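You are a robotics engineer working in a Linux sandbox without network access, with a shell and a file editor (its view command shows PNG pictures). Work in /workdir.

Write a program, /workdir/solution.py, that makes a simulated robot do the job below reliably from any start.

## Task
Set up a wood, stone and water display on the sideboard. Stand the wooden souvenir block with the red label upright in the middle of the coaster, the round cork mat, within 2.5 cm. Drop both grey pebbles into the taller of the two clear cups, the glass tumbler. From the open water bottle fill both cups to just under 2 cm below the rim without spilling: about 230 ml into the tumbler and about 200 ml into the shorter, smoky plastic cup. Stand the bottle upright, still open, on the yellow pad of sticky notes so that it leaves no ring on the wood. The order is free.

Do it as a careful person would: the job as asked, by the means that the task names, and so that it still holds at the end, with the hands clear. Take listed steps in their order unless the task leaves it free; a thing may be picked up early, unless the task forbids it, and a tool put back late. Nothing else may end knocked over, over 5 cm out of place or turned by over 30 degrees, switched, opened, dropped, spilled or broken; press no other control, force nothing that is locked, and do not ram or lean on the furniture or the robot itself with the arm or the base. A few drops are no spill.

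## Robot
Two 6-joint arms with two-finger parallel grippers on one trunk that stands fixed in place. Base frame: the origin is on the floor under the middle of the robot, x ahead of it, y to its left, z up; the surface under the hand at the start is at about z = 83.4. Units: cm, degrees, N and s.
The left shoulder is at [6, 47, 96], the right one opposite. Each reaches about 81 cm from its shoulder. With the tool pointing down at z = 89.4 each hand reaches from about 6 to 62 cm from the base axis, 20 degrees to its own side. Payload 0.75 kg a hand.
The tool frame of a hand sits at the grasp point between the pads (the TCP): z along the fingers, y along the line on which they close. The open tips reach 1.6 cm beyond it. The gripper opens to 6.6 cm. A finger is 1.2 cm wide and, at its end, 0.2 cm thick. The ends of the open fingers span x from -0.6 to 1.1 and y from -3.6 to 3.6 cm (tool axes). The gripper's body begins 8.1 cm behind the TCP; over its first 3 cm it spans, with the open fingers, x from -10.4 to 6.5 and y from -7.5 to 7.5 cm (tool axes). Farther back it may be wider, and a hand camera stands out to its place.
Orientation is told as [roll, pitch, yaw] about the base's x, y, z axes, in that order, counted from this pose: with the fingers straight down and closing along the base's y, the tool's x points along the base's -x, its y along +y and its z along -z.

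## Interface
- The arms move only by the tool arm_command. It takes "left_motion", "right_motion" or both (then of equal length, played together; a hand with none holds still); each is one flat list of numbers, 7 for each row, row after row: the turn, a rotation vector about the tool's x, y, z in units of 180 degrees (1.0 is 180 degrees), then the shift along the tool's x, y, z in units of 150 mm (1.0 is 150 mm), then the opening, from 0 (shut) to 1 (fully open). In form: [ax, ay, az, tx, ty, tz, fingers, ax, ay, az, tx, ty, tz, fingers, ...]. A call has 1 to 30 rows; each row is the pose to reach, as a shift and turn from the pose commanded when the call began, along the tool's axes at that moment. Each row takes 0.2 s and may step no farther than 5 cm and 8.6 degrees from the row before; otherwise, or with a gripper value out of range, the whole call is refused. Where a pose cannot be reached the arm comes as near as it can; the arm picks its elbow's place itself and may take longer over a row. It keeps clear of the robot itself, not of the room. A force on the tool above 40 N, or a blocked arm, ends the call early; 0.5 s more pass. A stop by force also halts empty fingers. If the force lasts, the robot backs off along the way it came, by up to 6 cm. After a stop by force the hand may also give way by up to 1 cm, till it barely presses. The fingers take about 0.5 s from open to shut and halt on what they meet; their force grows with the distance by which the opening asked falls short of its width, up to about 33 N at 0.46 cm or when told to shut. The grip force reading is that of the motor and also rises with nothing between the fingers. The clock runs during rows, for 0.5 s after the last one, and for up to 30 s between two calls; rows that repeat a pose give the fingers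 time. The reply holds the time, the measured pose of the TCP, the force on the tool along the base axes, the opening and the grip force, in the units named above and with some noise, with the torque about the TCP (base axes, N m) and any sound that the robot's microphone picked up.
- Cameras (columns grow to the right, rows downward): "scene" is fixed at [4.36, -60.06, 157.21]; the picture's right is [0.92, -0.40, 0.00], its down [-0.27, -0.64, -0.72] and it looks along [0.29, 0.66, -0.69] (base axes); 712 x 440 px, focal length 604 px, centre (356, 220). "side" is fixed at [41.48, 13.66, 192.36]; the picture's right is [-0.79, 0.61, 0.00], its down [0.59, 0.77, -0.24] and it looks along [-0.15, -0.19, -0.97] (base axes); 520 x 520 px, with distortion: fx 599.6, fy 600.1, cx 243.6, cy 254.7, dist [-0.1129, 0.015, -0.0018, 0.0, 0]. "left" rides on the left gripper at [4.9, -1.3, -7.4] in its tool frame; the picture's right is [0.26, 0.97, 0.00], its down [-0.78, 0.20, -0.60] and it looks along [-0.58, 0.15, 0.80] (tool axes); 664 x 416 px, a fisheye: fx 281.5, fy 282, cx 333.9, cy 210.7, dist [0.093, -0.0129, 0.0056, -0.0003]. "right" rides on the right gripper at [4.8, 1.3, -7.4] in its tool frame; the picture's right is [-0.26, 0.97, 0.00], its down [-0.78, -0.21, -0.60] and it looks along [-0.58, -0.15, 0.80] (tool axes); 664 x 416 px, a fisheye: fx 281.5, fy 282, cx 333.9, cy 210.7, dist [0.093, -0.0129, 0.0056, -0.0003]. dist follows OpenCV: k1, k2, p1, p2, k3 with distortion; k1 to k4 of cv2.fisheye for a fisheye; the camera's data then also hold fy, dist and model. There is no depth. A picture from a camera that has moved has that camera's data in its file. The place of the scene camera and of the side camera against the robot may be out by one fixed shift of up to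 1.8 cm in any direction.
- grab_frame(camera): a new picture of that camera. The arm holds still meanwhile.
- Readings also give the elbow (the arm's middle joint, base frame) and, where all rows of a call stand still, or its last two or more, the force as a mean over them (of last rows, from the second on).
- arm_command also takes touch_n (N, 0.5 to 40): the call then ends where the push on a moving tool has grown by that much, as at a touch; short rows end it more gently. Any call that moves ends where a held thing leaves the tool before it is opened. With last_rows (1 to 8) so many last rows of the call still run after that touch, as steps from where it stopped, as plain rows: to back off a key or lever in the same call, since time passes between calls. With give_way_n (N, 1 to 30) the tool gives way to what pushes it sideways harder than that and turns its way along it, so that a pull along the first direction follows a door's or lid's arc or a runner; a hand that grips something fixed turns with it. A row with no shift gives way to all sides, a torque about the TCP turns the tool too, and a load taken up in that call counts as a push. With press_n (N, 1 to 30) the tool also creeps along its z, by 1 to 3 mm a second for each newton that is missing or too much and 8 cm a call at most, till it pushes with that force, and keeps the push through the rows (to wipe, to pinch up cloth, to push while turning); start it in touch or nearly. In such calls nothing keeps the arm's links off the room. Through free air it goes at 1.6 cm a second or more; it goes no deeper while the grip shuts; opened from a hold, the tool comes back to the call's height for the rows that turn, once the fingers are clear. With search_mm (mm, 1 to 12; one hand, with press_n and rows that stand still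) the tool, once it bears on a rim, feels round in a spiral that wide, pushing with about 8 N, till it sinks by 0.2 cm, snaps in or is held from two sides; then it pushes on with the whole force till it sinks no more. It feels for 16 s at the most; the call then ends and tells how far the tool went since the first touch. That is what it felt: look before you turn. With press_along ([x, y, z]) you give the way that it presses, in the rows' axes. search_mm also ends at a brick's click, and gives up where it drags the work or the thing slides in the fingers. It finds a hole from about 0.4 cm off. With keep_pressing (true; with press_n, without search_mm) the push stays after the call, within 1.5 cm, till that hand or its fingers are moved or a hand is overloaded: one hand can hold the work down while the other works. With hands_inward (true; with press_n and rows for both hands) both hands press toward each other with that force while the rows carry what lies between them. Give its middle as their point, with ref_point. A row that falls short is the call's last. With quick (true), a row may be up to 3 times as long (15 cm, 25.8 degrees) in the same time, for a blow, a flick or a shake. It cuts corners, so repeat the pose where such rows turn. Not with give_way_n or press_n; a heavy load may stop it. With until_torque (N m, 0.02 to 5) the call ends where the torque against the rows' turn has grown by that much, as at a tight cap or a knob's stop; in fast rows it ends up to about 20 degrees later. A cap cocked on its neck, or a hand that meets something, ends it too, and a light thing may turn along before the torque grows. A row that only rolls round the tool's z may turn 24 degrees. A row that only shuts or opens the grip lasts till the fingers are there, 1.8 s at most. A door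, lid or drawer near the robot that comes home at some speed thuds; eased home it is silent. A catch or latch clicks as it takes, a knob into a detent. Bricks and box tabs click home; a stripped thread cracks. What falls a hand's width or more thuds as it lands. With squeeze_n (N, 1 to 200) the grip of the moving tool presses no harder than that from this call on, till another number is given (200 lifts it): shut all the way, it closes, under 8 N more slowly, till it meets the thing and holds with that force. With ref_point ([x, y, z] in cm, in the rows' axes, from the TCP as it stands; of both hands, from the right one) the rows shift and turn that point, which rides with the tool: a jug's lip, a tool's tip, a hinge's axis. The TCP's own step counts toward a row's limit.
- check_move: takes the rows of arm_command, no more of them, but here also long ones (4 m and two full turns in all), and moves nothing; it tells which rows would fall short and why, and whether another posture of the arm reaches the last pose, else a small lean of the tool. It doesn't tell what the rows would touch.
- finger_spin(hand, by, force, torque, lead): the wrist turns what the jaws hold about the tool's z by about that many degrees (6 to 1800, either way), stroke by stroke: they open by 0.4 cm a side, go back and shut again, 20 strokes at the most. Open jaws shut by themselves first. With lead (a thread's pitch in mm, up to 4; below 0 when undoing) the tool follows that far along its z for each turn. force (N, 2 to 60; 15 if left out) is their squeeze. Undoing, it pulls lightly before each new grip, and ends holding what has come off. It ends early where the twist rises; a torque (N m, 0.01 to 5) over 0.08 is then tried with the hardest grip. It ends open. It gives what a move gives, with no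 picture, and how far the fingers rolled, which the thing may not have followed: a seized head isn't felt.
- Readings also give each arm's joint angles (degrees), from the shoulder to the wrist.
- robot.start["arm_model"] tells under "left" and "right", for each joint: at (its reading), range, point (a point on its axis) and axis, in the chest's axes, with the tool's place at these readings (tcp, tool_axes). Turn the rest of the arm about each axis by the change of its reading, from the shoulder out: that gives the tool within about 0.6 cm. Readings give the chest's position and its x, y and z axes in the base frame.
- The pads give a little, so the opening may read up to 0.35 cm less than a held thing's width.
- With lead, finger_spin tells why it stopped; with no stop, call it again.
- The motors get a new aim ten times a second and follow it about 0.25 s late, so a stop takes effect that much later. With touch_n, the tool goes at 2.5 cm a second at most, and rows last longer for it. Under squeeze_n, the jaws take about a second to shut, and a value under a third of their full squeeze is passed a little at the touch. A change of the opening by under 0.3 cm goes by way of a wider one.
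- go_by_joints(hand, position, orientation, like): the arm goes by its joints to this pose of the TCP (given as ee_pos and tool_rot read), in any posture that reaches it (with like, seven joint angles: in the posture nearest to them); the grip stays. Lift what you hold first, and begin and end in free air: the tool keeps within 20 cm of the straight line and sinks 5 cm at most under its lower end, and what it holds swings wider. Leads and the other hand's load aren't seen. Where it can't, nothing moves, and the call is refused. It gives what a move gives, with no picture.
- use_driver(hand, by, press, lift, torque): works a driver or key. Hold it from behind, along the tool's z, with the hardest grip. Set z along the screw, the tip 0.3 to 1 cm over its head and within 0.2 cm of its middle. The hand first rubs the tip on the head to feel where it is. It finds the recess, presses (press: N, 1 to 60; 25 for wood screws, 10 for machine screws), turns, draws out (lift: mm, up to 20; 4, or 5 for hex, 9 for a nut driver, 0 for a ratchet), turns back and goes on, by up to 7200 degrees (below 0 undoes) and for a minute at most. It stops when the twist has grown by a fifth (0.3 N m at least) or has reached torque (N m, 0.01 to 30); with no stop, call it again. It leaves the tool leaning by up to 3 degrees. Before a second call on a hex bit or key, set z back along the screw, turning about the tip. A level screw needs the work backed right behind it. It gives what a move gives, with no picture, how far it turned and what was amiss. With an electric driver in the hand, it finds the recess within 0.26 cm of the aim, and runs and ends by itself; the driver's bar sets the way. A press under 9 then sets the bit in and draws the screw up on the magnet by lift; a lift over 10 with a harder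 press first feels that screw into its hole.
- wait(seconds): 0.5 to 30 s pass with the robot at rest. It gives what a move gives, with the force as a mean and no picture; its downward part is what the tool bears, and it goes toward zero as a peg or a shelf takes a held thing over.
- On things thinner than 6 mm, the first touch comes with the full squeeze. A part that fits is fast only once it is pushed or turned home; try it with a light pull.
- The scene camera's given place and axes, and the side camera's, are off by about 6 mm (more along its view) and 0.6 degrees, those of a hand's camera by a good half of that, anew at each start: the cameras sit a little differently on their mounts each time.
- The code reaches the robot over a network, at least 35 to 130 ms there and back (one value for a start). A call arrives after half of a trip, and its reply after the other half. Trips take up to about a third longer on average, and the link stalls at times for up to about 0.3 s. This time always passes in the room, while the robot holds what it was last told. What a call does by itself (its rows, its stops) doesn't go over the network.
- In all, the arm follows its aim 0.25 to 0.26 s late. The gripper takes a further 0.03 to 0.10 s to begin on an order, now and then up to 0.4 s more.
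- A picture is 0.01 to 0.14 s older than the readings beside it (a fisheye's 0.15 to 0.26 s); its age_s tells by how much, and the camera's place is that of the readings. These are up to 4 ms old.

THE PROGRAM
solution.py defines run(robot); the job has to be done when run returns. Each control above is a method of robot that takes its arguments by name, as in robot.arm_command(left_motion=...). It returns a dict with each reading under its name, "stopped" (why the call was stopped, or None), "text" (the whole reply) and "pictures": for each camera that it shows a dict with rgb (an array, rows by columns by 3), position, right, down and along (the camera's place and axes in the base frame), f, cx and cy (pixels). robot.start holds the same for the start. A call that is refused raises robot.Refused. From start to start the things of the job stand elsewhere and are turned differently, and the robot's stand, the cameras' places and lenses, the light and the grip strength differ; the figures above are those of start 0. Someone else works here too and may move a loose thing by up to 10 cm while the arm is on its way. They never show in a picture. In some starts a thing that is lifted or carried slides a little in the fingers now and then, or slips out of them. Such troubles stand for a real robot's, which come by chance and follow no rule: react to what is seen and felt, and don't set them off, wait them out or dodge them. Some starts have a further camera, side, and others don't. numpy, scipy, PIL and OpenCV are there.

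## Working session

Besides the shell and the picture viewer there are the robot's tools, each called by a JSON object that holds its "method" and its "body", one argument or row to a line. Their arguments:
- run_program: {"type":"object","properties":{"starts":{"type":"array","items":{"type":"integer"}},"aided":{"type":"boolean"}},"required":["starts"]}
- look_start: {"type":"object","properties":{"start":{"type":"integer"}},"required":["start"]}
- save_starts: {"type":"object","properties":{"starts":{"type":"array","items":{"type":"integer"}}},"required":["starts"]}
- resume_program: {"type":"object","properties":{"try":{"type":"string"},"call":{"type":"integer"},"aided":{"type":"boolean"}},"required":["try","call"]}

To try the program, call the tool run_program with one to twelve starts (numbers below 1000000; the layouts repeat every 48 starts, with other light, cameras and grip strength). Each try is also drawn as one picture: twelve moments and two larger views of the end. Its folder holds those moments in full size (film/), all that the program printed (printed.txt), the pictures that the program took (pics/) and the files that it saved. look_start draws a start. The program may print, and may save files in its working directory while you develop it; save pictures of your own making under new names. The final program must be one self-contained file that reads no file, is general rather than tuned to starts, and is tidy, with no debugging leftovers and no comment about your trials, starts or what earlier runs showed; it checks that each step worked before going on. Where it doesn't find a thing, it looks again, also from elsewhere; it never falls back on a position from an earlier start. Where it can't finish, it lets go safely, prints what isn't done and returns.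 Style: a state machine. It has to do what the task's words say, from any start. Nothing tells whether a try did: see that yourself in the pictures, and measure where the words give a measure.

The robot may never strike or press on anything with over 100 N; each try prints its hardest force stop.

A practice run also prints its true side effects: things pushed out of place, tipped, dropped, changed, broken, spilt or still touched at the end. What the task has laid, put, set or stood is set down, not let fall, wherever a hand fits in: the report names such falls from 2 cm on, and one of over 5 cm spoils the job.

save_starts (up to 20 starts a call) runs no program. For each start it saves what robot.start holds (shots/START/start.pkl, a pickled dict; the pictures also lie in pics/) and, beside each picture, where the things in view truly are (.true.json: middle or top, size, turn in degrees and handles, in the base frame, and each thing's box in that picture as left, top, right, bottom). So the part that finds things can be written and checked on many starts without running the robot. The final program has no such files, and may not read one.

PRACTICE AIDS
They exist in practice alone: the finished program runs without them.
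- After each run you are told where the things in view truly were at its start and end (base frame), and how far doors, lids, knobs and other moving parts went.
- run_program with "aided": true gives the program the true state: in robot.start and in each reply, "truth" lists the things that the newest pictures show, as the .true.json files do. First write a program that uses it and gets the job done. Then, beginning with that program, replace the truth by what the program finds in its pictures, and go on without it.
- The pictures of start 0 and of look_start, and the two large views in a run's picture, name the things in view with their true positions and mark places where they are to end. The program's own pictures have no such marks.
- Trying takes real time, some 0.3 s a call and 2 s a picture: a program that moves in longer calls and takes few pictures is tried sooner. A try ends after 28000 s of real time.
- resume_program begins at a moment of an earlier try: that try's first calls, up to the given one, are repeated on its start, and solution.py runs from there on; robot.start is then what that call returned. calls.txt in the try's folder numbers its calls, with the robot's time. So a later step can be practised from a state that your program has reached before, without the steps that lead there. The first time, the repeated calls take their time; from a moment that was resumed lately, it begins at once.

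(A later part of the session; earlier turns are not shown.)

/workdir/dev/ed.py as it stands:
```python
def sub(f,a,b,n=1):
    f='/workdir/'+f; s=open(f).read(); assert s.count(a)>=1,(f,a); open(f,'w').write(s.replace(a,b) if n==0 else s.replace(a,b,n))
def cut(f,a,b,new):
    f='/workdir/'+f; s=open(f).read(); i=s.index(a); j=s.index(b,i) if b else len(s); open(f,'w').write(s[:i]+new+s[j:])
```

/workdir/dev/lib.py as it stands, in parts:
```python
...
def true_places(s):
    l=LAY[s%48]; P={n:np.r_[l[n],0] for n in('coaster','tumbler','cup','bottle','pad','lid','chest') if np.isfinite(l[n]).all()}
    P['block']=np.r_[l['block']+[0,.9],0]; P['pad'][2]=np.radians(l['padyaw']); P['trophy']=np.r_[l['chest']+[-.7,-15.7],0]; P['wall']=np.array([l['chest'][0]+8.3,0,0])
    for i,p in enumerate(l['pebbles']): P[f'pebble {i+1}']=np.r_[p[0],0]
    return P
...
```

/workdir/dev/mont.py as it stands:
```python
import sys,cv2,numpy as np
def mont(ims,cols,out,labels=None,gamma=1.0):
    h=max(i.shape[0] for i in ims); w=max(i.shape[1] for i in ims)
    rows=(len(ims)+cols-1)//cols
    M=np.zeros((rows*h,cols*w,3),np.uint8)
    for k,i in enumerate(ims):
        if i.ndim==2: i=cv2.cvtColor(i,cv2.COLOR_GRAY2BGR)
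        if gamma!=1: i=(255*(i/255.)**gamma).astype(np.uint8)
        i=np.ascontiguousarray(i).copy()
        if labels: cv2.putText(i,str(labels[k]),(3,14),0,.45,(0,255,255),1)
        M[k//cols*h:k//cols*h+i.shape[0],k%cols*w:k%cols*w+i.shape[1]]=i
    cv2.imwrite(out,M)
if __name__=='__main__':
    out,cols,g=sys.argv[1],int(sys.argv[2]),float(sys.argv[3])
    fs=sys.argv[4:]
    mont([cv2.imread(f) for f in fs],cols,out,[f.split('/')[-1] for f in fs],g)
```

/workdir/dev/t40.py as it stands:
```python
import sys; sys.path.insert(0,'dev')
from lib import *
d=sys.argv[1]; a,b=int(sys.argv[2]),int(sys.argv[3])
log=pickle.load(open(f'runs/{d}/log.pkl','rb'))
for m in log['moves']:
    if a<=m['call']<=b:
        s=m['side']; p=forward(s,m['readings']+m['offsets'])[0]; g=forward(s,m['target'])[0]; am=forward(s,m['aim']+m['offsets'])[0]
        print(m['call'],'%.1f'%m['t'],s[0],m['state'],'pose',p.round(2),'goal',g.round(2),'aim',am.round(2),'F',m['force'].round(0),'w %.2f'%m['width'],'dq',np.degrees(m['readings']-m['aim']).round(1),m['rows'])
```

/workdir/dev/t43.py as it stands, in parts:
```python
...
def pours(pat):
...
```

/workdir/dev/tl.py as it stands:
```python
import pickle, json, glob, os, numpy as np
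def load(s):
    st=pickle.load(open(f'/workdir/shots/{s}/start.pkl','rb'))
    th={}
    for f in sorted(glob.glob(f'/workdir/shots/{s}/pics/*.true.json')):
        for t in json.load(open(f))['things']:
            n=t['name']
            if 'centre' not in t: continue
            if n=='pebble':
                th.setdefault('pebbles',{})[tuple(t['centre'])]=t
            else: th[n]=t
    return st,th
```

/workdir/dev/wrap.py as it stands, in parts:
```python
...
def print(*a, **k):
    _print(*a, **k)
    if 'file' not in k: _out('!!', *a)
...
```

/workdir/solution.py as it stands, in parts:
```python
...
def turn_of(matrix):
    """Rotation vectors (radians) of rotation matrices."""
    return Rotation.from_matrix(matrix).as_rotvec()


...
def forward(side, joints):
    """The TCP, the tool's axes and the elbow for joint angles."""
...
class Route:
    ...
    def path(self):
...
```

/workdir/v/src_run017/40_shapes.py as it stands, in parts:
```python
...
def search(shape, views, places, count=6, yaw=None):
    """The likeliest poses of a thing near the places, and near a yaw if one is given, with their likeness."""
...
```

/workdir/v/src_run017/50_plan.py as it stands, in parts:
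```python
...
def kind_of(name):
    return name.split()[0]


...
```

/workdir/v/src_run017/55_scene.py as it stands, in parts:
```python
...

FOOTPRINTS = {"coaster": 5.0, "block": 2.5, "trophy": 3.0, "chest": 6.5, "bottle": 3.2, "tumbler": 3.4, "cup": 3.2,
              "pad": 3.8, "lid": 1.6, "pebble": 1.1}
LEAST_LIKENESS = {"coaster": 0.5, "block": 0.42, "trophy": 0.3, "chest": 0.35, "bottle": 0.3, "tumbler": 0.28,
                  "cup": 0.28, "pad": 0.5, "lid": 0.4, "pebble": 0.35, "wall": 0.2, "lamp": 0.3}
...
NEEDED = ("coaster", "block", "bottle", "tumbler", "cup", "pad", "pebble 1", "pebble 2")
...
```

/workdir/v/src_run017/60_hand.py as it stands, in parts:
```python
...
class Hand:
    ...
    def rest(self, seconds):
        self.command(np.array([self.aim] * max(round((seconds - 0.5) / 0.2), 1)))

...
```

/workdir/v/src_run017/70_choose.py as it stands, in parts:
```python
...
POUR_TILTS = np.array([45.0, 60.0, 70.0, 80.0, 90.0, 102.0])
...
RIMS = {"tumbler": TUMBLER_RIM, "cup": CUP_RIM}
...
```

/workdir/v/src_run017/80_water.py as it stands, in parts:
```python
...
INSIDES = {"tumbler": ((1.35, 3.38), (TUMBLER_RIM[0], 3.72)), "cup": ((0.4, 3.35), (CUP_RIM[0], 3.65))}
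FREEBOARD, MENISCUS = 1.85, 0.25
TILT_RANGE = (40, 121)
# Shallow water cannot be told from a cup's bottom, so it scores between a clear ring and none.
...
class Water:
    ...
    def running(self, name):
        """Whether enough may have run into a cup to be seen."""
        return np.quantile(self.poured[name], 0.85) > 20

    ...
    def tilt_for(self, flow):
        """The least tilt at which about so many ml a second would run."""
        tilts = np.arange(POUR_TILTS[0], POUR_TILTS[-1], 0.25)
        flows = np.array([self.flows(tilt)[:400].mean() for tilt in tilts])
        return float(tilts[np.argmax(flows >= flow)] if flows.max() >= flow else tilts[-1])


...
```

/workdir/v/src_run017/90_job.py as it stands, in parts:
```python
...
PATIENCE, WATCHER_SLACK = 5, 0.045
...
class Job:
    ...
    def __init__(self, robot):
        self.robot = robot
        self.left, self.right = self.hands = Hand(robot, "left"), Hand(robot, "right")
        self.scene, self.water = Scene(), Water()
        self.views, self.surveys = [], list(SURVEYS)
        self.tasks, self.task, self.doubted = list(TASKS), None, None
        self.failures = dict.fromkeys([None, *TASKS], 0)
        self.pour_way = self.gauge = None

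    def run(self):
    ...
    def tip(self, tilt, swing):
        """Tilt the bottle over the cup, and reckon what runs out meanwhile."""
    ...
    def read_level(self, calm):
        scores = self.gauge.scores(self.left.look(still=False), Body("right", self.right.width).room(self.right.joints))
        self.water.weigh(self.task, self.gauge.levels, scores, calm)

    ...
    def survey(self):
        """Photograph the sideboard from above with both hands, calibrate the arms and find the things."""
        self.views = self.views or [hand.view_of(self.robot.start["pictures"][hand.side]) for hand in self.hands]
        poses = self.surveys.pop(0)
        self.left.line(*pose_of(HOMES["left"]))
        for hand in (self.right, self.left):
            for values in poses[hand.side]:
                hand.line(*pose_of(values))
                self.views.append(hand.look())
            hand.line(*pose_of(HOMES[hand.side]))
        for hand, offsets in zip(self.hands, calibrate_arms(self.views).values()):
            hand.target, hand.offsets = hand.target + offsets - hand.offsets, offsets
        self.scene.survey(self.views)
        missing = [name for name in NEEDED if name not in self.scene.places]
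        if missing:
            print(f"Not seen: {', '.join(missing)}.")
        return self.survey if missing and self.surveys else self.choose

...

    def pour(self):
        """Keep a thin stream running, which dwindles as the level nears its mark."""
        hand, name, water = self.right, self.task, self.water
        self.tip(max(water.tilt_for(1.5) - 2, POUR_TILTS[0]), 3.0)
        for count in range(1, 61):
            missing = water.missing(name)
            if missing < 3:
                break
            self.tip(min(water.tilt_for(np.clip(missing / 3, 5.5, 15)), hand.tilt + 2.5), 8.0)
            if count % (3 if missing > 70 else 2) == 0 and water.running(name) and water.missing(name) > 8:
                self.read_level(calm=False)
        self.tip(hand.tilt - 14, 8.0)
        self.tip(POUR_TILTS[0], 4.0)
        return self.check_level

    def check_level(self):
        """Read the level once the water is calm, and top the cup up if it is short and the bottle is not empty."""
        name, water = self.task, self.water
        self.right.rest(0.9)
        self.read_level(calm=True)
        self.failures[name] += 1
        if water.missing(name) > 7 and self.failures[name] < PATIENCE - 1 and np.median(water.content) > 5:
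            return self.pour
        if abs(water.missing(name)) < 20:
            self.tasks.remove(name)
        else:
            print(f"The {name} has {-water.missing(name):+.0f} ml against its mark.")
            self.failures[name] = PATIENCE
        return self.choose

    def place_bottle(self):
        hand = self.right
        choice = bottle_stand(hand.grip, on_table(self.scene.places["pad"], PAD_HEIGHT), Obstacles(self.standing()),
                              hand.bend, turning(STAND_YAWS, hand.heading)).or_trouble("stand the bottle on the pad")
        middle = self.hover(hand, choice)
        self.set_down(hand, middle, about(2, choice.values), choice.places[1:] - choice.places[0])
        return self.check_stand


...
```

```bash
cd /workdir && for d in runs/013* runs/016* runs/017*; do [ -f $d/dev.txt ] && python - $d <<'E'
import sys,re
o='';last=0
for l in open(sys.argv[1]+'/dev.txt'):
    m=re.search(r'level v\d+ tilt ([\d.]+) (\d+) peak',l)
    if m: o+=' %+.0f'%(int(m[2])-float(m[1])) if 'calm' not in l else ' [%+.1f %.1f/%s]'%(int(m[2])-float(m[1]),float(re.search(r'peak ([\d.]+)',l)[1])-float(re.search(r'prior ([\d.]+)',l)[1]),'%.0f'%last); last=float(m[1])
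print(sys.argv[1][-3:],o.replace('+0','0').replace('-0 ','0 '))
E
done; python dev/t40.py 017_start132 312 331 | cut -c1-200 | sed 's/goal.*F/F/'
```

```text
116  0 0 0 0 0 0 0 0 [-0.2 -0.1/86] +1 +1 +1 +1 +1 +1 [0.2 -0.3/94] [0.3 -0.2/83]
117  0 0 0 0 -1 -1 0 -1 [-0.7 -0.4/86] [-0.6 -0.1/73] 0 0 -1 -1 0 -1 [-0.9 -1.2/94] 0 -1 0 [-0.2 -4.4/96] -1 0 -1 0 0 -1 -1 -1 -1 -1 -1 -1 -1 0 -1 0 0 0 -1 0 0 0 0 0 -1 -1 0 -1 -1 -1 -1 -1 -1 -1 -1 -1 -1 -1 -1 -1 -1 -1 -1 0 -1 -1 -1 -1 -1 -1 0 0 -1 -1 -1 -1 -1 0 0 0 0 -1 0 -1 0 -1 -1 0 0 -1 -1 -1 -1 0 0 -1 0 -1 0 -1 -1 -1 -1 0 -1 -1 -1 -1 -1 -1
118  +1 +1 +1 +1 0 +1 +1 0 0 0 [0.9 0.1/86] 0 0 0 0 0 +1 0 [-0.1 -0.2/95]
119  +1 0 0 0 0 0 [0.6 -0.4/86] [0.4 0.1/71] 0 0 0 0 0 0 [0.2 -0.0/95]
120  0 0 0 0 +1 0 0 0 [0.8 -0.1/86] 0 0 +1 0 0 0 0 [0.0 -0.1/95]
121  -2 -3 -2 -2 -2 -2 [-2.3 -0.6/87] -2 [-1.9 -0.1/88] 0 0 0 0 -1 -1 [-0.2 -0.1/96]
122  -1 -1 -1 -1 0 -1 -1 -1 [-0.7 -0.0/86] 0 -1 -1 -1 -1 -1 -1 [-0.8 0.1/96]
123 
124  +1 0 +1 0 0 +1 +1 +1 [0.8 0.2/85] 0 0 0 0 0 0 0 [0.2 -0.0/95]
125 
126 
127  0 0 0 0 0 0 0 -1 0 0 0 [-0.5 0.0/86] 0 0 0 0 0 0 0 0 [0.1 -0.0/96]
128  0 0 0 0 0 0 0 0 [-0.1 -0.3/85] [0.2 -0.0/46] -1 0 -1 0 0 -1 0 [-0.5 -0.0/96]
129  -1 0 -1 -1 -1 -1 -1 -1 -1 [-0.6 -0.2/86] -1 0 0 -1 -1 -1 0 0 [0.0 0.1/95]
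130  0 0 -1 0 -1 0 0 0 [-0.5 0.2/86] -1 -1 0 0 0 0 0 [-0.8 0.0/96]
128  0 0 0 -1 0 0 0 -1 [-0.4 -0.4/86] [-1.0 -0.2/46] -1 -1 0 -1 0 -1 -1 [-0.3 -0.1/96]
131  0 +1 0 +1 0 +1 0 +1 [0.1 0.1/85] +1 0 +1 0 0 0 0 [-0.1 0.0/95]
132  0 0 0 0 0 0 0 0 0 [0.1 0.9/87] +1 +1 0 +1 +1 0 0 +1 [0.9 0.1/97]
133  0 0 0 -1 -1 0 0 0 -1 [-0.1 0.2/87] 0 0 0 0 0 0 0 0 [-0.3 0.2/96]
134  +2 +1 +1 +1 +1 +1 +1 [+1.5 0.1/85] 0 +1 0 +1 +1 0 +1 +1 [0.8 0.0/95]
135  -1 -2 -1 -1 -1 -1 0 [-1.4 -0.4/86] -1 [-0.8 -0.1/86] 0 0 0 0 0 0 0 [-0.3 0.2/96]
136  0 0 0 0 0 -1 0 0 [-0.2 0.2/86] 0 -1 0 0 0 0 0 [-0.4 0.2/95]
137  0 0 0 0 0 0 0 0 [0.2 -0.3/86] [-0.4 -0.1/47] 0 0 0 0 0 0 0 [-0.5 0.1/95]
313 404.6 r pour pose [ 38.85 -32.17  95.44] F [  1.   2. -19.] w 5.92 dq [-0.3  1.7  0.6 -0.3  0.7  0.5] 1
314 405.4 r pour pose [ 38.81 -32.31  95.49] F [ -1.  -4. -11.] w 5.92 dq [-0.2  1.7  0.7  0.3  0.6  0.6] 1
315 406.2 r pour pose [ 38.79 -32.26  95.58] F [  2.  -0. -14.] w 5.92 dq [-0.1  1.7  0.7  0.5  0.5  0.4] 1
317 407.2 r pour pose [ 38.82 -32.03  95.67] F [ -2.  -0. -14.] w 5.92 dq [-0.   1.7  0.7  0.1  0.5  0.5] 1
318 408.0 r pour pose [ 38.82 -32.03  95.67] F [  0.  -2. -13.] w 5.90 dq [ 0.   1.9  0.7 -0.1  0.6  0.6] 1
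319 408.8 r pour pose [ 38.83 -32.26  95.73] F [  1.  -3. -18.] w 5.90 dq [0.1 1.8 0.7 0.5 0.7 0. ] 1
321 409.8 r pour pose [ 38.86 -32.07  95.94] F [ -3.  -0. -14.] w 5.90 dq [0.1 1.9 0.6 0.3 0.6 0.4] 1
322 410.6 r pour pose [ 38.86 -32.07  95.94] F [  0.   2. -18.] w 5.90 dq [0.2 2.  0.6 0.2 0.7 0.4] 1
323 411.4 r pour pose [ 38.86 -32.27  95.95] F [  0.  -2. -16.] w 5.90 dq [0.2 2.  0.6 0.8 0.7 0. ] 1
325 412.4 r pour pose [ 38.89 -32.12  96.28] F [ -0.   4. -17.] w 5.90 dq [0.1 1.9 0.5 0.4 0.5 0.3] 1
326 413.1 r pour pose [ 38.92 -32.1   96.39] F [  3.   5. -14.] w 5.90 dq [0.1 1.9 0.4 0.3 0.3 0.6] 1
327 413.9 r pour pose [ 38.95 -32.12  96.45] F [  2.   6. -18.] w 5.90 dq [-0.   1.9  0.4  0.1  0.2  0.4] 1
329 414.9 r pour pose [ 38.97 -32.17  96.44] F [  3.   3. -17.] w 5.90 dq [-0.2  1.9  0.3 -0.1  0.3  0.3] 1
331 416.0 r pour pose [ 38.97 -32.17  96.5 ] F [  2.   4. -13.] w 5.89 dq [-0.3  1.9  0.2 -0.3  0.4  0.6] 1
```

```bash
cd /workdir && cp solution.py v/solution_keep.py && python - <<'E'
exec(open('/workdir/dev/lib.py').read())
log=pickle.load(open('runs/017_start132/log.pkl','rb'))
M=[m for m in log['moves'] if 335<=m['call']<=343]
calls=[]
for a,b in zip(M[:-1],M[1:]):
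    n=b['rows']; t=np.arange(1,n+1)/n; e=t-0.35*np.sin(2*np.pi*t)/(2*np.pi); aims=a['aim']+e[:,None]*(b['aim']-a['aim'])
    p,ax,_=forward('right',a['aim']); P,T,_=forward('right',aims)
    calls.append(np.c_[turn_of(ax.T@T)/np.pi,(P-p)@ax/15,np.zeros(n)].ravel().tolist())
open('solution.py','w').write('CALLS=%r\n'%calls+'''
def run(robot):
    for rows in CALLS:
        r=robot.arm_command(right_motion=rows)
        g=robot.grab_frame(camera="left")
        print(r["t"],r["right_joint angles"],r["right_grip_width"],[(t["centre"],t["tilt"],t["yaw"]) for t in g["truth"] if t["name"]=="water bottle"])
''')
E
```

```text
(no output)
```

{"method": "resume_program", "body": {
  "try": "017_start132",
  "call": 336,
  "aided": true
}}

```text
start 132: the program ran to its end; ended at 427 s after 14 calls; force stops 0; side effects: water tipped; water is still touched; picture: runs/018_start132/film.png
truly, at the start (base frame, cm): wooden souvenir block middle [37.5, -7.9, 89.7], turned -90.0 degrees; coaster top [31.6, 8.9, 84.0], turned -34.0 degrees; pebble middle [34.0, -27.9, 84.1], turned -126.0 degrees; tumbler middle [35.9, -19.3, 88.0], turned -93.0 degrees; pebble middle [39.6, -28.2, 84.1], turned -43.0 degrees; water bottle middle [39.9, -35.1, 94.1], turned 7.0 degrees; clear pen cup middle [48.9, -18.2, 87.2], turned -66.0 degrees; sticky notes middle [53.1, -33.1, 83.9], turned 39.0 degrees; model ship middle [45.3, 63.0, 103.6], turned -90.0 degrees; forest picture block middle [39.5, 54.7, 87.4], turned -90.0 degrees; right light bar button middle [52.2, -54.3, 95.6], slid to -0.0 (shut 0.0, open 0.3); lid middle [47.0, -47.3, 84.1], turned -90.0 degrees; brass trophy middle [50.0, -3.2, 93.1], turned -90.0 degrees
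truly, at the end (base frame, cm): wooden souvenir block middle [31.9, 8.0, 90.3], turned -90.0 degrees; coaster top [31.6, 9.0, 84.0], turned -33.0 degrees; pebble middle [33.6, -18.8, 85.4], turned -107.0 degrees; tumbler middle [35.8, -19.3, 88.0], turned -91.0 degrees; pebble middle [36.2, -19.7, 85.3], turned 172.0 degrees; water bottle middle [38.3, -29.1, 95.5], turned 13.0 degrees; clear pen cup middle [48.9, -18.2, 87.2], turned -66.0 degrees; sticky notes middle [53.1, -33.1, 83.9], turned 39.0 degrees; brass trophy middle [50.0, -3.2, 93.1], turned -90.0 degrees; lid middle [47.0, -47.3, 84.1], turned -90.0 degrees; coaster middle [31.6, 9.0, 83.7], turned -33.0 degrees; camera middle [48.5, 8.1, 101.1], turned -90.0 degrees; right light bar button middle [52.2, -54.3, 95.6], slid to -0.0 (shut 0.0, open 0.3); keepsake chest lid middle [50.4, 12.5, 95.4], turned to -0.0 degrees (shut 0.0, open 92.0); keepsake chest drawer middle [48.6, 12.5, 85.7], slid to 0.0 (shut 0.0, open 9.0); keepsake chest middle [50.7, 12.5, 89.0], turned -90.0 degrees
truly, parts that move: right light bar button slides from 0 (shut) to 3 (open) mm: -0 at the start, -0 to -0 on the way, -0 at the end; keepsake chest lid turns from 0 (shut) to 92 (open) degrees: -0 at the start, -0 to -0 on the way, -0 at the end; keepsake chest drawer slides from 0 (shut) to 90 (open) mm: 0 at the start, 0 to 0 on the way, 0 at the end; sideboard drawer slides from 0 (shut) to 195 (open) mm: 0 at the start, 0 to 0 on the way, 0 at the end
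419.4 [48.0, 6.3, 0.0, 154.3, 48.3, -76.9, -100.7] 5.91 [([39.0, -31.2, 96.7], 87, 15.0)]
420.2 [48.1, 6.3, 0.0, 154.3, 48.5, -76.9, -100.5] 5.91 [([39.0, -31.2, 96.7], 87, 14.0)]
421.1 [47.8, 6.3, 0.0, 154.3, 47.6, -76.9, -100.1] 5.91 [([39.0, -31.1, 96.8], 87, 15.0)]
421.9 [47.7, 6.3, 0.0, 154.3, 47.5, -76.8, -100.1] 5.91 [([39.0, -31.1, 96.8], 87, 15.0)]
423.1 [47.6, 8.0, 0.0, 154.3, 47.4, -75.2, -85.2] 5.91 [([39.0, -31.0, 95.5], 73, 14.0)]
425.8 [50.9, 2.6, 0.0, 152.8, 52.2, -63.9, -65.6] 5.91 [([38.3, -29.2, 95.4], 46, 13.0)]
426.8 [51.0, 2.5, 0.0, 152.7, 52.3, -63.9, -65.6] 5.91 [([38.3, -29.1, 95.5], 46, 13.0)]
```

```bash
cd /workdir && cp v/solution_keep.py solution.py && ls runs/018_start132/pics | head -20 && python - <<'E'
import glob,cv2,numpy as np,os,sys
sys.path.insert(0,'dev')
from mont import mont
fs=sorted(glob.glob('runs/018_start132/pics/*left.png'))[-8:]
ims=[cv2.resize(cv2.imread(f)[20:260,220:440],None,fx=1.7,fy=1.7,interpolation=cv2.INTER_CUBIC)[::-1,::-1].copy() for f in fs]
os.remove('v/a.png'); mont(ims,4,'v/a.png',[f[-16:] for f in fs])
E
```

```text
374_left.json
374_left.png
376_left.json
376_left.png
379_left.json
379_left.png
381_left.json
381_left.png
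383_left.json
383_left.png
385_left.json
385_left.png
387_left.json
387_left.png
389_left.json
389_left.png
```

View /workdir/v/a.png

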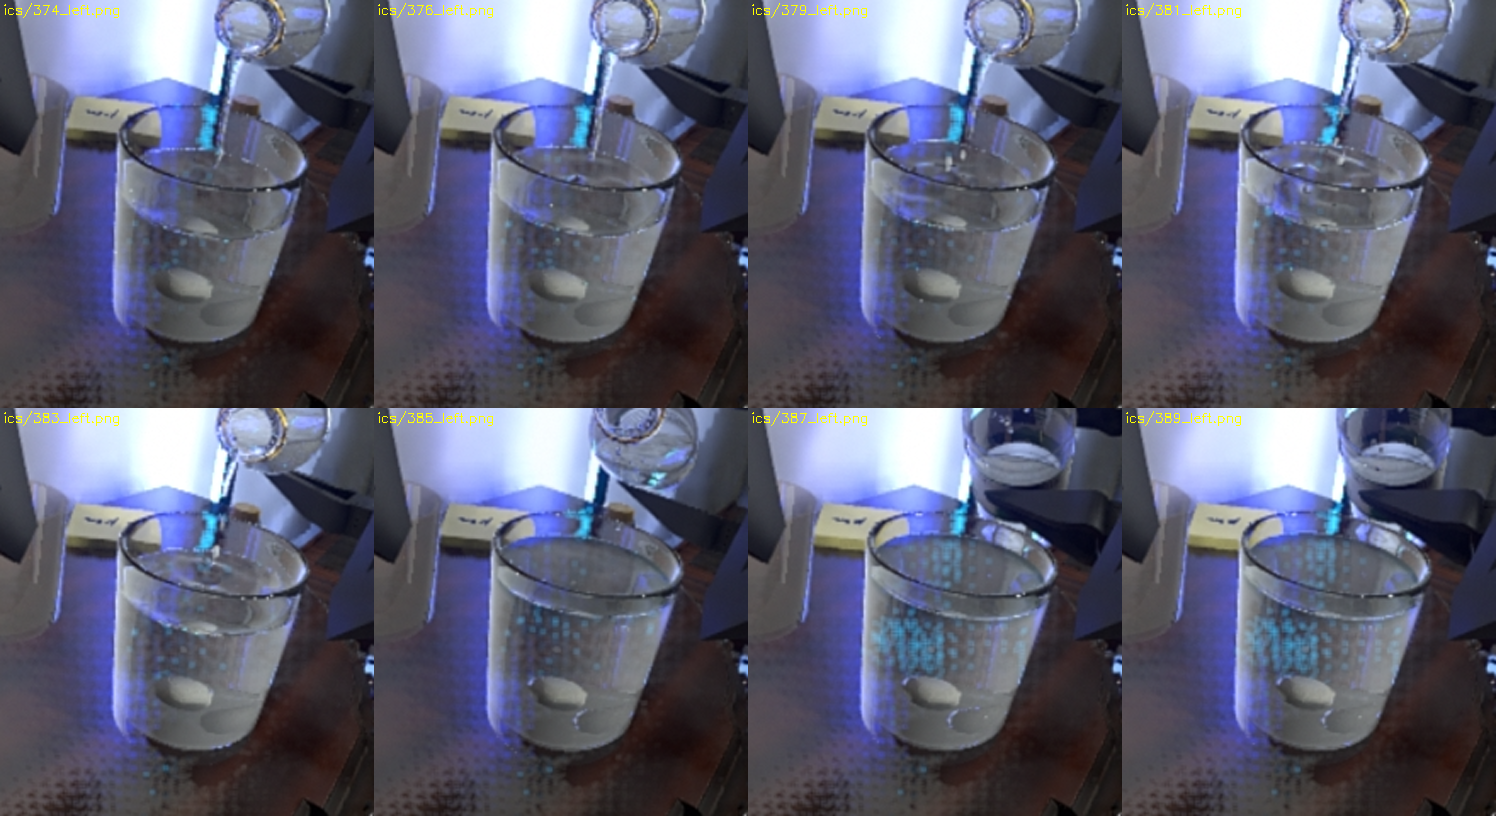

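```bash
cd /workdir && for r in 017_start132 017_start133 017_start131; do grep "level v" runs/$r/dev.txt | cut -c1-130 | sed 's/  */ /g' | tail -10; echo; done; python - <<'E'
import glob,cv2,numpy as np,os,sys
sys.path.insert(0,'dev')
from mont import mont
fs=sorted(glob.glob('runs/018_start132/pics/*left.png'))[-4:-1]
ims=[cv2.resize(cv2.imread(f)[50:260,270:400],None,fx=3.6,fy=3.6,interpolation=cv2.INTER_CUBIC)[::-1,::-1].copy() for f in fs]
os.remove('v/a.png'); mont(ims,3,'v/a.png',[f[-16:] for f in fs])
E
```

```text
344 426.7 level v59 tilt 45.9 46 peak 8.30 (0.42) est 8.09+-0.27 bias -0.1 ease 25 content 220 prior 7.38 calm
360 446.0 level v64 tilt 89.4 90 peak 0.10 (0.27) est 0.67+-0.26 bias -0.3 ease 24 content 208 prior 0.70 
364 448.6 level v65 tilt 91.2 92 peak 1.80 (0.56) est 1.82+-0.25 bias 0.2 ease 25 content 169 prior 1.64 
368 451.2 level v66 tilt 92.6 93 peak 2.80 (0.63) est 2.79+-0.15 bias 0.3 ease 25 content 133 prior 2.76 
372 453.9 level v67 tilt 94.2 95 peak 3.65 (0.42) est 3.70+-0.17 bias 0.3 ease 25 content 98 prior 3.71 
375 455.9 level v68 tilt 95.4 96 peak 4.20 (0.40) est 4.23+-0.14 bias 0.2 ease 25 content 77 prior 4.30 
378 457.7 level v69 tilt 96.7 97 peak 4.45 (0.41) est 4.67+-0.16 bias -0.0 ease 24 content 59 prior 4.80 
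381 459.5 level v70 tilt 97.5 98 peak 5.15 (0.46) est 5.14+-0.11 bias -0.1 ease 24 content 40 prior 5.15 
384 461.3 level v71 tilt 97.4 98 peak 5.35 (0.56) est 5.36+-0.10 bias -0.1 ease 24 content 31 prior 5.40 
391 469.4 level v72 tilt 46.1 47 peak 5.80 (0.80) est 5.76+-0.09 bias -0.0 ease 24 content 16 prior 5.65 calm

217 262.2 level v43 tilt 46.1 46 peak 7.50 (0.44) est 7.45+-0.13 bias -0.6 ease 26 content 247 prior 7.32 calm
233 280.9 level v48 tilt 89.2 89 peak 0.10 (0.27) est 0.79+-0.30 bias -0.7 ease 26 content 232 prior 0.85 
237 283.5 level v49 tilt 90.8 91 peak 2.20 (0.55) est 2.07+-0.26 bias -0.1 ease 26 content 187 prior 1.83 
241 286.1 level v50 tilt 92.2 92 peak 3.00 (0.49) est 2.99+-0.19 bias -0.1 ease 26 content 152 prior 3.01 
245 288.7 level v51 tilt 93.5 93 peak 3.50 (0.45) est 3.79+-0.20 bias -0.3 ease 26 content 122 prior 3.89 
248 290.5 level v52 tilt 94.7 95 peak 4.20 (0.52) est 4.22+-0.19 bias -0.5 ease 26 content 106 prior 4.30 
251 292.2 level v53 tilt 95.9 96 peak 4.65 (0.55) est 4.67+-0.14 bias -0.6 ease 25 content 88 prior 4.74 
254 294.0 level v54 tilt 95.9 96 peak 4.95 (0.59) est 5.04+-0.13 bias -0.8 ease 25 content 73 prior 5.15 
257 295.8 level v55 tilt 95.9 96 peak 5.35 (0.61) est 5.33+-0.13 bias -0.8 ease 25 content 61 prior 5.31 
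264 304.1 level v56 tilt 46.3 46 peak 5.90 (0.72) est 5.84+-0.11 bias -0.4 ease 23 content 41 prior 5.67 calm

280 343.6 level v50 tilt 85.1 86 peak 7.10 (0.31) est 7.10+-0.19 bias 0.3 ease 27 content 259 prior 7.03 
287 350.9 level v51 tilt 46.9 47 peak 7.45 (0.41) est 7.45+-0.12 bias 0.5 ease 27 content 244 prior 7.35 calm
303 373.9 level v56 tilt 88.3 89 peak 0.10 (0.27) est 0.71+-0.29 bias -0.1 ease 26 content 231 prior 0.74 
307 376.5 level v57 tilt 89.8 90 peak 1.70 (0.51) est 1.68+-0.25 bias 0.3 ease 26 content 198 prior 1.62 
311 379.1 level v58 tilt 91.3 92 peak 2.75 (0.60) est 2.69+-0.18 bias 0.4 ease 26 content 161 prior 2.59 
315 381.9 level v59 tilt 92.9 93 peak 3.55 (0.61) est 3.62+-0.15 bias 0.4 ease 26 content 126 prior 3.70 
318 383.9 level v60 tilt 94.0 94 peak 4.30 (0.65) est 4.26+-0.14 bias 0.4 ease 26 content 101 prior 4.24 
321 385.8 level v61 tilt 95.3 95 peak 4.85 (0.66) est 4.88+-0.13 bias 0.3 ease 25 content 77 prior 4.93 
324 387.6 level v62 tilt 95.1 95 peak 5.35 (0.69) est 5.33+-0.12 bias 0.4 ease 25 content 59 prior 5.30 
331 395.6 level v63 tilt 46.1 46 peak 5.70 (0.81) est 5.71+-0.12 bias 0.4 ease 25 content 44 prior 5.70 calm
```

View /workdir/v/a.png

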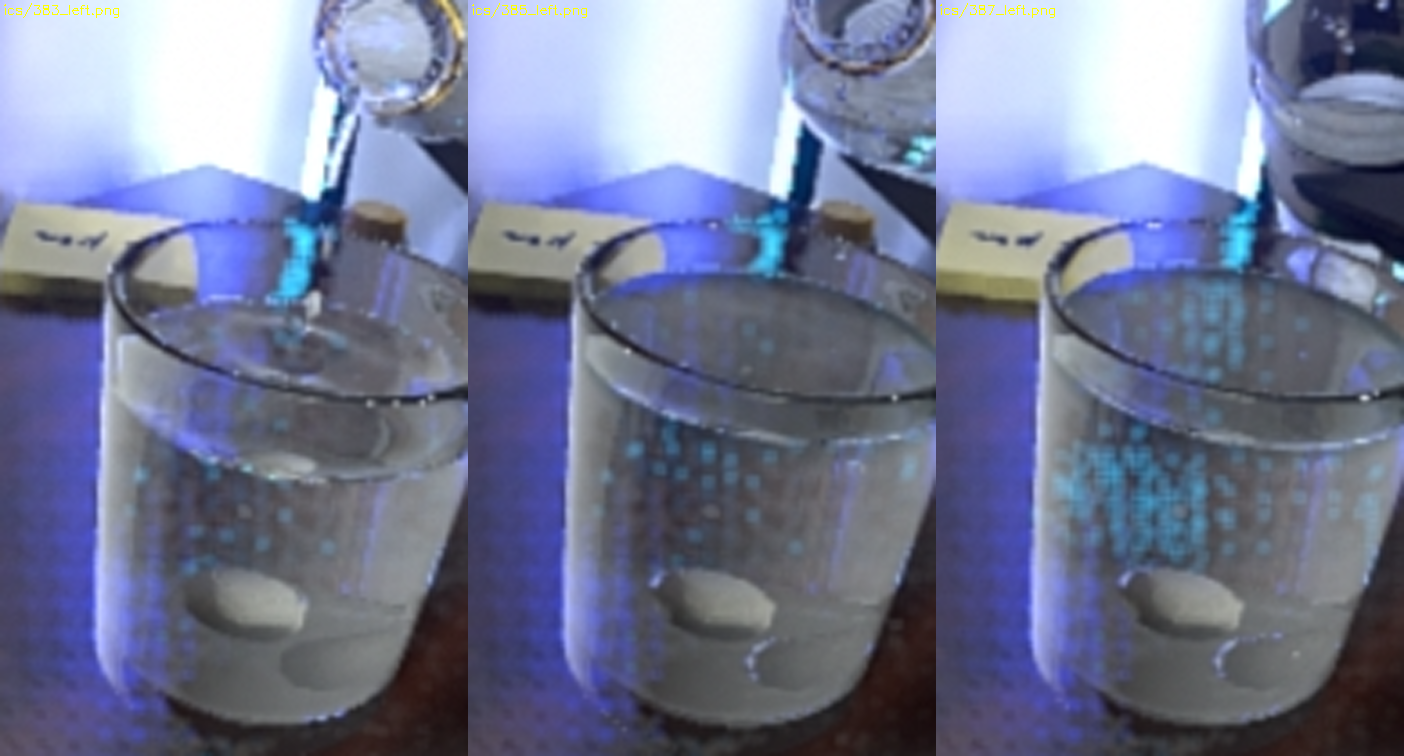

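```bash
cd /workdir && python - <<'E'
exec(open('/workdir/dev/ed.py').read())
J='src/90_job.py'
cut(J,'    def pour(self):','    def place_bottle(self):','''    def pour(self):
        """Keep a thin stream running, which dwindles as the level nears its mark.

        A ruffled surface may deceive, so a long pour ends short of the mark, for a look at the calm water.
        """
        hand, name, water = self.right, self.task, self.water
        short = PAUSE_SHORT if water.missing(name) > 2 * PAUSE_SHORT else 0.0
        self.pours[name] += 1
        self.tip(max(water.tilt_for(1.5) - 2, POUR_TILTS[0]), 3.0)
        for count in range(1, 61):
            missing = water.missing(name) - short
            if missing < 3:
                break
            self.tip(min(water.tilt_for(np.clip(missing / 3, 5.5, 15)), hand.tilt + 2.5), 8.0)
            if count % (3 if missing > 70 else 2) == 0 and water.running(name) and water.missing(name) > short + 8:
                self.read_level(calm=False)
        self.tip(hand.tilt - 14, 8.0)
        self.tip(POUR_TILTS[0], 4.0)
        return self.check_level

    def check_level(self):
        """Read the level once the water is calm, and top the cup up if it is short and the bottle is not empty."""
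        name, water = self.task, self.water
        self.right.rest(0.9)
        self.read_level(calm=True)
        if water.missing(name) > 7 and self.pours[name] < PATIENCE and np.median(water.content) > 5:
            return self.pour
        if abs(water.missing(name)) < 20:
            self.tasks.remove(name)
        else:
            print(f"The {name} has {-water.missing(name):+.0f} ml against its mark.")
            self.failures[name] = PATIENCE
        return self.choose

''')
sub(J,"        self.pour_way = self.gauge = None\n","        self.pours = dict.fromkeys(RIMS, 0)\n        self.pour_way = self.gauge = None\n")
sub('src/80_water.py',"FREEBOARD, MENISCUS = 1.85, 0.25\n","FREEBOARD, MENISCUS, PAUSE_SHORT = 1.85, 0.25, 42.0\n")
E
grep -ho "chest [0-9.]*[@\[][^]]*\]" runs/01[3567]*/dev.txt | tr '\n' ';'; echo; cat dev/t58.py; sed -n 1,83p src/50_plan.py
```

```text
chest 0.67@[64.6 18.6];chest 0.61[ 0.4 -0.4];chest 0.64[0.5 0.1];chest 0.59[-0.4 -0.2];chest 0.62[-0.4 -0.3];chest 0.69[0.2 0.1];chest 0.66[-0.1  0.7];chest 0.72[ 0.4 -0.2];chest 0.69[-0.4  0. ];chest 0.65[0.7 0.1];chest 0.62[-0.2 -0.4];chest 0.68[-0.2 -0.3];chest 0.70[-0.2 -0.1];chest 0.66[-0.4  0.1];chest 0.69[0.2 0.2];chest 0.71[-0.1 -0.1];chest 0.62[ 0.6 -0.4];chest 0.62[ 0.1 -0.1];chest 0.66[ 0.1 -0.2];chest 0.68[-0.2 -0.4];chest 0.70[-0.4  0. ];chest 0.66[-0.4  0.4];chest 0.68[-0.1 -0.3];chest 0.69[0.1 0.1];chest 0.71[ 0.2 -0.2];chest 0.61[ 0.7 -0.4];chest 0.62[ 0.2 -0.1];chest 0.67[ 0.1 -0.1];chest 0.37[-23.1  -8.5];chest 0.65[ 0.4 -0.5];
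# survey replay: errors and scores; t58.py RUNS
import os
os.environ['OMP_NUM_THREADS']=os.environ['OPENBLAS_NUM_THREADS']='1'
exec(open('/workdir/dev/lib.py').read())
import multiprocessing; cv2.setNumThreads(1)
def one(d):
    R=Run(d.split('/')[1]); V=R.survey(); S=Scene(); T=true_places(R.start); t0=time.process_time(); F={}
    if not V: return ''
    c=Scene.candidates
    def cand(s,name,views,places,yaw=None):
        keep=dict(LEAST_LIKENESS); LEAST_LIKENESS.update({k:0 for k in keep}); r=c(s,name,views,places,yaw); LEAST_LIKENESS.update(keep); F[name]=r
        return [x for x in r if x[0]>keep[kind_of(name)]]
    Scene.candidates=cand; S.survey(V); Scene.candidates=c; o=''
    for n in NEEDED+('trophy','chest','lid'):
        if n not in S.places: o+=' %s:MISSING(%.2f)'%(n,F[n][0][0] if F[n] else 0); continue
        p=S.places[n]; cs=[T[k] for k in T if kind_of(k)==kind_of(n)]
        if not cs: continue
        e=min(flat_distance(p,t) for t in cs); false=max([s for s,q in F[n] if min(flat_distance(q,t) for t in cs)>3]+[0])
        if n in NEEDED or e>1.5: o+=' %s %02.0f/%02.0f e%.1f%s'%(n[:3],100*F[n][0][0],100*false,e,'!!' if e>1.5 else '')
        if n=='block':
            P=p+[0,0,np.pi]+grid(span(.6,.15),span(.6,.15),SHAPES[n].wobble); o+=' y%.0f flip%02.0f'%(np.degrees(p[2]),100*SHAPES[n].likeness(V,P,.16).max())
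    return R.name[-3:]+o+' %.0fs'%(time.process_time()-t0)
if __name__=='__main__':
    with multiprocessing.Pool(2) as P:
        for l in P.imap(one,[d for d in sorted(glob.glob('runs/'+sys.argv[1])) if os.path.exists(d+'/log.pkl') and os.path.exists(d+'/pics')]): print(l,flush=True)
# ---------------------------------------------------------------- obstacles and routes

class Trouble(Exception):
    """A step did not work as it should."""


def prism(x=0.0, y=0.0, half_x=0.0, half_y=0.0, radius=0.0, top=0.0, bottom=-99.0):
    """An upright solid over a rectangle that is widened by a radius."""
    return [x, y, half_x, half_y, radius, bottom, top]


SOLIDS = {
    "coaster": [prism(radius=5.0, top=COASTER_HEIGHT)],
    "pad": [prism(half_x=3.8, half_y=3.8, top=PAD_HEIGHT)],
    "lid": [prism(radius=1.6, top=1.3)],
    "pebble": [prism(radius=1.3, top=PEBBLE_HEIGHT)],
    "block": [prism(half_x=2.5, half_y=5.0, top=4.0), prism(y=0.9, half_y=2.0, radius=0.5, bottom=4.0, top=8.6),
              prism(y=HEADSTOCK_Y, half_y=2.3, radius=0.6, bottom=4.0, top=12.5)],
    "tumbler": [prism(radius=4.0, top=TUMBLER_RIM[0])],
    "cup": [prism(radius=3.8, top=CUP_RIM[0])],
    "bottle": [prism(radius=3.2, top=15.0), prism(radius=2.6, bottom=10.0, top=17.5),
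               prism(radius=1.8, bottom=10.0, top=BOTTLE_HEIGHT)],
    "trophy": [prism(radius=3.0, top=3.5), prism(radius=2.0, top=19.4)],
    # The chest, its knobs, the lens and the body of the camera on it, and the room of the ship beside it.
    "chest": [prism(half_x=6.9, half_y=11.2, top=12.6), prism(x=-7.4, half_y=3.0, radius=1.1, top=10.0),
              prism(x=-4.0, y=-5.4, half_x=3.9, half_y=3.6, top=20.0),
              prism(x=0.5, y=-4.4, half_x=3.5, half_y=6.5, top=22.7),
              prism(y=26.0, half_x=7.0, half_y=12.0, top=41.0), prism(y=48.0, half_x=12.6, half_y=24.0, top=41.0)],
    # The wall behind the sideboard's back edge, and the picture that hangs on it.
    "wall": [prism(x=51.0, half_x=50.0, half_y=200.0, top=200.0),
             prism(x=47.0, half_x=50.0, half_y=200.0, bottom=32.0, top=200.0)],
    "lamp": [prism(x=4.0, half_x=7.0, radius=1.5, top=200.0)],
}

# Balls (x, y, z, radius in tool axes) that fill a held thing, in its own frame.
BOTTLE_BALLS = np.array([(0, 0, 3.2, 3.2), (0, 0, 6.5, 3.3), (0, 0, 10, 3.3), (0, 0, 13.2, 3.2), (0, 0, 16.2, 2.3),
                         (0, 0, 18.3, 1.6), (0, 0, 20.1, 1.6)] + [(*p[:2], 1.0, 1.0) for p in dots(2.3, 0, 8)])
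BLOCK_BALLS = np.array([(x, y, z, 1.1) for x in (-1.6, 1.6) for y in (-4.1, 0, 4.1) for z in (1.1, 3.0)]
                       + [(0, HEADSTOCK_Y + y, 10.5, 2.0) for y in (-1.3, 1.3)] + [(0, 0.9, 6.3, 2.4)])
NO_BALLS = np.zeros((0, 4))
LOAD_BALLS = {"bottle": BOTTLE_BALLS, "block": BLOCK_BALLS}


def placed_balls(name, origin, axes):
    balls = LOAD_BALLS.get(name, NO_BALLS)
    return np.c_[origin + balls[:, :3] @ axes.T, balls[:, 3]]


def gripper_balls(side, opening):
    """Balls in tool axes that fill a hand: the two fingertips first."""
    fingers = [(x, way * (opening / 2 + y), z, r) for x, y, z, r in
               ((0.45, 0.2, 1.0, 0.7), (0.3, 0.6, -0.8, 1.1), (0, 1.2, -3.0, 1.7), (0, 1.5, -5.6, 2.4)) for way in (-1, 1)]
    rail = [(x, y, -9.1, 1.7) for x in (-1.3, 1.3) for y in (-6.0, -3.0, 0, 3.0, 6.0)]
    lens = 1.3 if side == "right" else -1.3
    rest = [(-8.7, 0, -11.5, 3.0), (-4.5, 0, -11.5, 2.5), (4.7, lens, -8.8, 2.2),
            (0, 0, -13.0, 3.6), (0, 0, -16.5, 3.6), (0, 0, -WRIST_TO_TCP, 4.0)]
    return np.array(fingers + rail + rest)


class Body:
    """An arm with its hand and load as balls. Fingertips and load may come down to the sideboard."""

    def __init__(self, side, opening, load=NO_BALLS):
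        hand = gripper_balls(side, opening)
        self.side, self.balls = side, np.vstack([hand, load])
        self.shares = np.linspace(0.15, 1, 7)[:, None]
        self.radii = np.r_[self.balls[:, 3], np.linspace(3.8, 5.5, 7), [5.0] * 3]
        self.leeway = np.zeros(len(self.radii))
        self.leeway[:4], self.leeway[len(hand):len(self.balls)] = 3.0, 1.0

    def centres(self, joints):
        tcp, axes, elbow = forward(self.side, joints)
        hand = tcp[..., None, :] + self.balls[:, :3] @ np.swapaxes(axes, -1, -2)
        wrist, elbow = (tcp - WRIST_TO_TCP * axes[..., 2])[..., None, :], elbow[..., None, :]
        upper = elbow + (SHOULDERS[self.side] - elbow) * np.array([[0.25], [0.5], [0.75]])
        return np.concatenate([hand, wrist + (elbow - wrist) * self.shares, upper], -2)

    def room(self, joints):
        """The balls that the arm fills at one posture or at several."""
        centres = self.centres(joints)
        return np.c_[centres.reshape(-1, 3), np.resize(self.radii, centres.shape[:-1]).ravel()]
```

```bash
cd /workdir && python - <<'E'
exec(open('/workdir/dev/ed.py').read())
sub('src/55_scene.py','"chest": 6.5,','"chest": 4.0,')
sub('src/55_scene.py','"chest": 0.35,','"chest": 0.47,')
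sub('src/90_job.py','missing = [name for name in NEEDED if name not in self.scene.places]','missing = [name for name in (*NEEDED, "chest", "wall") if name not in self.scene.places]')
E
./build.sh; grep -h "def true_places" -A22 dev/lib.py | cut -c1-220; python - <<'E'
exec(open('/workdir/dev/lib.py').read())
o={}
for s in range(48):
    T=true_places(s)
    for n in T:
        if n!='wall': o.setdefault(kind_of(n),[]).append(T[n][0]-T['wall'][0])
for n,v in o.items(): print(n,np.round([min(v),max(v)],1))
print(true_places(136%48)['wall'],true_places(128%48)['wall'])
E
grep -ho "wall [0-9.]*@[^]]*\]" runs/017*/dev.txt | tr '\n' ';'; timeout 500 python dev/t58.py '017*' | cut -c1-200
```

```text
2115 lines
def true_places(s):
    l=LAY[s%48]; P={n:np.r_[l[n],0] for n in('coaster','tumbler','cup','bottle','pad','lid','chest') if np.isfinite(l[n]).all()}
    P['block']=np.r_[l['block']+[0,.9],0]; P['pad'][2]=np.radians(l['padyaw']); P['trophy']=np.r_[l['chest']+[-.7,-15.7],0]; P['wall']=np.array([l['chest'][0]+8.3,0,0])
    for i,p in enumerate(l['pebbles']): P[f'pebble {i+1}']=np.r_[p[0],0]
    return P
def wo(P,*n): return {k:v for k,v in P.items() if k not in n}
TRUE_NAMES = {'block': 'wooden souvenir block', 'bottle': 'water bottle', 'cup': 'clear pen cup', 'pad': 'sticky notes', 'trophy': 'brass trophy', 'chest': 'keepsake chest'}
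class Run:
    def __init__(s,d):
        s.d=d=glob.glob('/workdir/runs/'+d)[0]; s.log=pickle.load(open(d+'/log.pkl','rb')); s.recs=s.log['views']; s.start=int(d.split('start')[1]); s.name=d.split('/')[-1]
        s.files=[f for f in sorted(glob.glob(d+'/pics/*.png')) if not os.path.basename(f).startswith('000')]; s.events=s.log['events']
    def view(s,i):
        r=s.recs[i]; f=s.files[r['pic']] if r['pic']>=0 else s.d+'/pics/000_%s.png'%r['side']
        m=Camera.__new__(Camera); m.__dict__.update(r['mount'])
        v=View(r['side'],r['joints'],m,np.ascontiguousarray(cv2.imread(f)[:,:,::-1]),finger_mask(m,r['width'],4)); v.locate(r['offsets']); v.rec=r; v.number=i
        if 'place' in r: v.camera=v.camera.posed(r['place'],r['axes']); v.tool=r['axes']@m.axes.T; v.tcp=r['place']-v.tool@m.place
        return v
    def survey(s): return [s.view(i) for i,r in enumerate(s.recs) if 'place' in r]
def true_frame(v,name,near=None):
    c=[t for t in v.rec['truth'] or [] if t['name']==TRUE_NAMES.get(name,kind_of(name)) and 'centre' in t]
    if not c: return None
    near=v.rec['places'].get(name,c[0]['centre']) if near is None else near
    t=min(c,key=lambda t:flat_distance(t['centre'],near)); p=np.array(t['centre'][:2]+[t['foot_top_z'][0]],float); a=about(2,np.radians(t['yaw']+90*(name=='block')))
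coaster [-31.1 -21.8]
tumbler [-31.3 -16.2]
cup [-14.6  -2.7]
bottle [-26.   -6.5]
pad [-16.4  -3.1]
lid [-12.1 -12. ]
chest [-8.3 -8.3]
block [-30.7 -17.2]
trophy [-9. -9.]
pebble [-32.1  -4.9]
[61.7  0.   0. ] [59.  0.  0.]
wall 0.68@[ 58.2 -25. ];wall 0.51@[ 59.2 -25. ];wall 0.62@[ 59. -25.];wall 0.67@[ 58.5 -25. ];wall 0.63@[ 58.8 -25. ];wall 0.61@[ 58.2 -25. ];wall 0.64@[ 57.8 -25. ];wall 0.63@[ 58. -25.];128 coa 86/63 e0.4 blo 62/41 e0.4 y0 flip39 bot 70/31 e0.4 tum 60/25 e0.3 cup 56/25 e0.2 pad 84/47 e0.4 peb 68/27 e0.6 peb 67/27 e0.4 18s
131 coa 86/61 e0.3 blo 65/35 e0.5 y0 flip31 bot 67/26 e0.5 tum 53/31 e0.4 cup 54/24 e0.5 pad 81/27 e0.4 peb 76/28 e0.3 peb 61/28 e0.4 20s
132 coa 88/54 e0.1 blo 66/36 e0.2 y0 flip27 bot 70/29 e0.3 tum 55/35 e0.2 cup 54/23 e0.2 pad 82/41 e0.3 peb 69/34 e0.1 peb 66/34 e0.4 18s
133 coa 88/39 e0.7 blo 62/33 e0.3 y0 flip39 bot 74/27 e0.5 tum 64/31 e0.5 cup 54/22 e0.7 pad 78/37 e0.6 peb 74/29 e0.5 peb 60/29 e0.6 18s
134 coa 85/56 e0.2 blo 55/39 e0.3 y3 flip38 bot 73/29 e0.4 tum 60/29 e0.3 cup 57/27 e0.3 pad 80/40 e0.2 peb 71/27 e0.1 peb 68/27 e0.1 19s
135 coa 84/52 e0.0 blo 69/35 e0.1 y0 flip32 bot 70/27 e0.1 tum 58/35 e0.0 cup 57/26 e0.1 pad 79/32 e0.1 peb 77/27 e0.1 peb 64/27 e0.2 19s
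136 coa 86/61 e0.6 blo 65/34 e0.4 y0 flip25 bot 66/30 e0.5 tum 55/29 e0.2 cup 59/23 e0.2 pad 84/35 e0.5 peb 78/29 e0.5 peb 67/29 e0.6 18s
137 coa 85/63 e0.6 blo 68/34 e0.4 y0 flip29 bot 72/30 e0.3 tum 58/31 e0.3 cup 63/24 e0.5 pad 83/27 e0.7 peb 79/38 e0.6 peb 69/38 e0.5 18s
```

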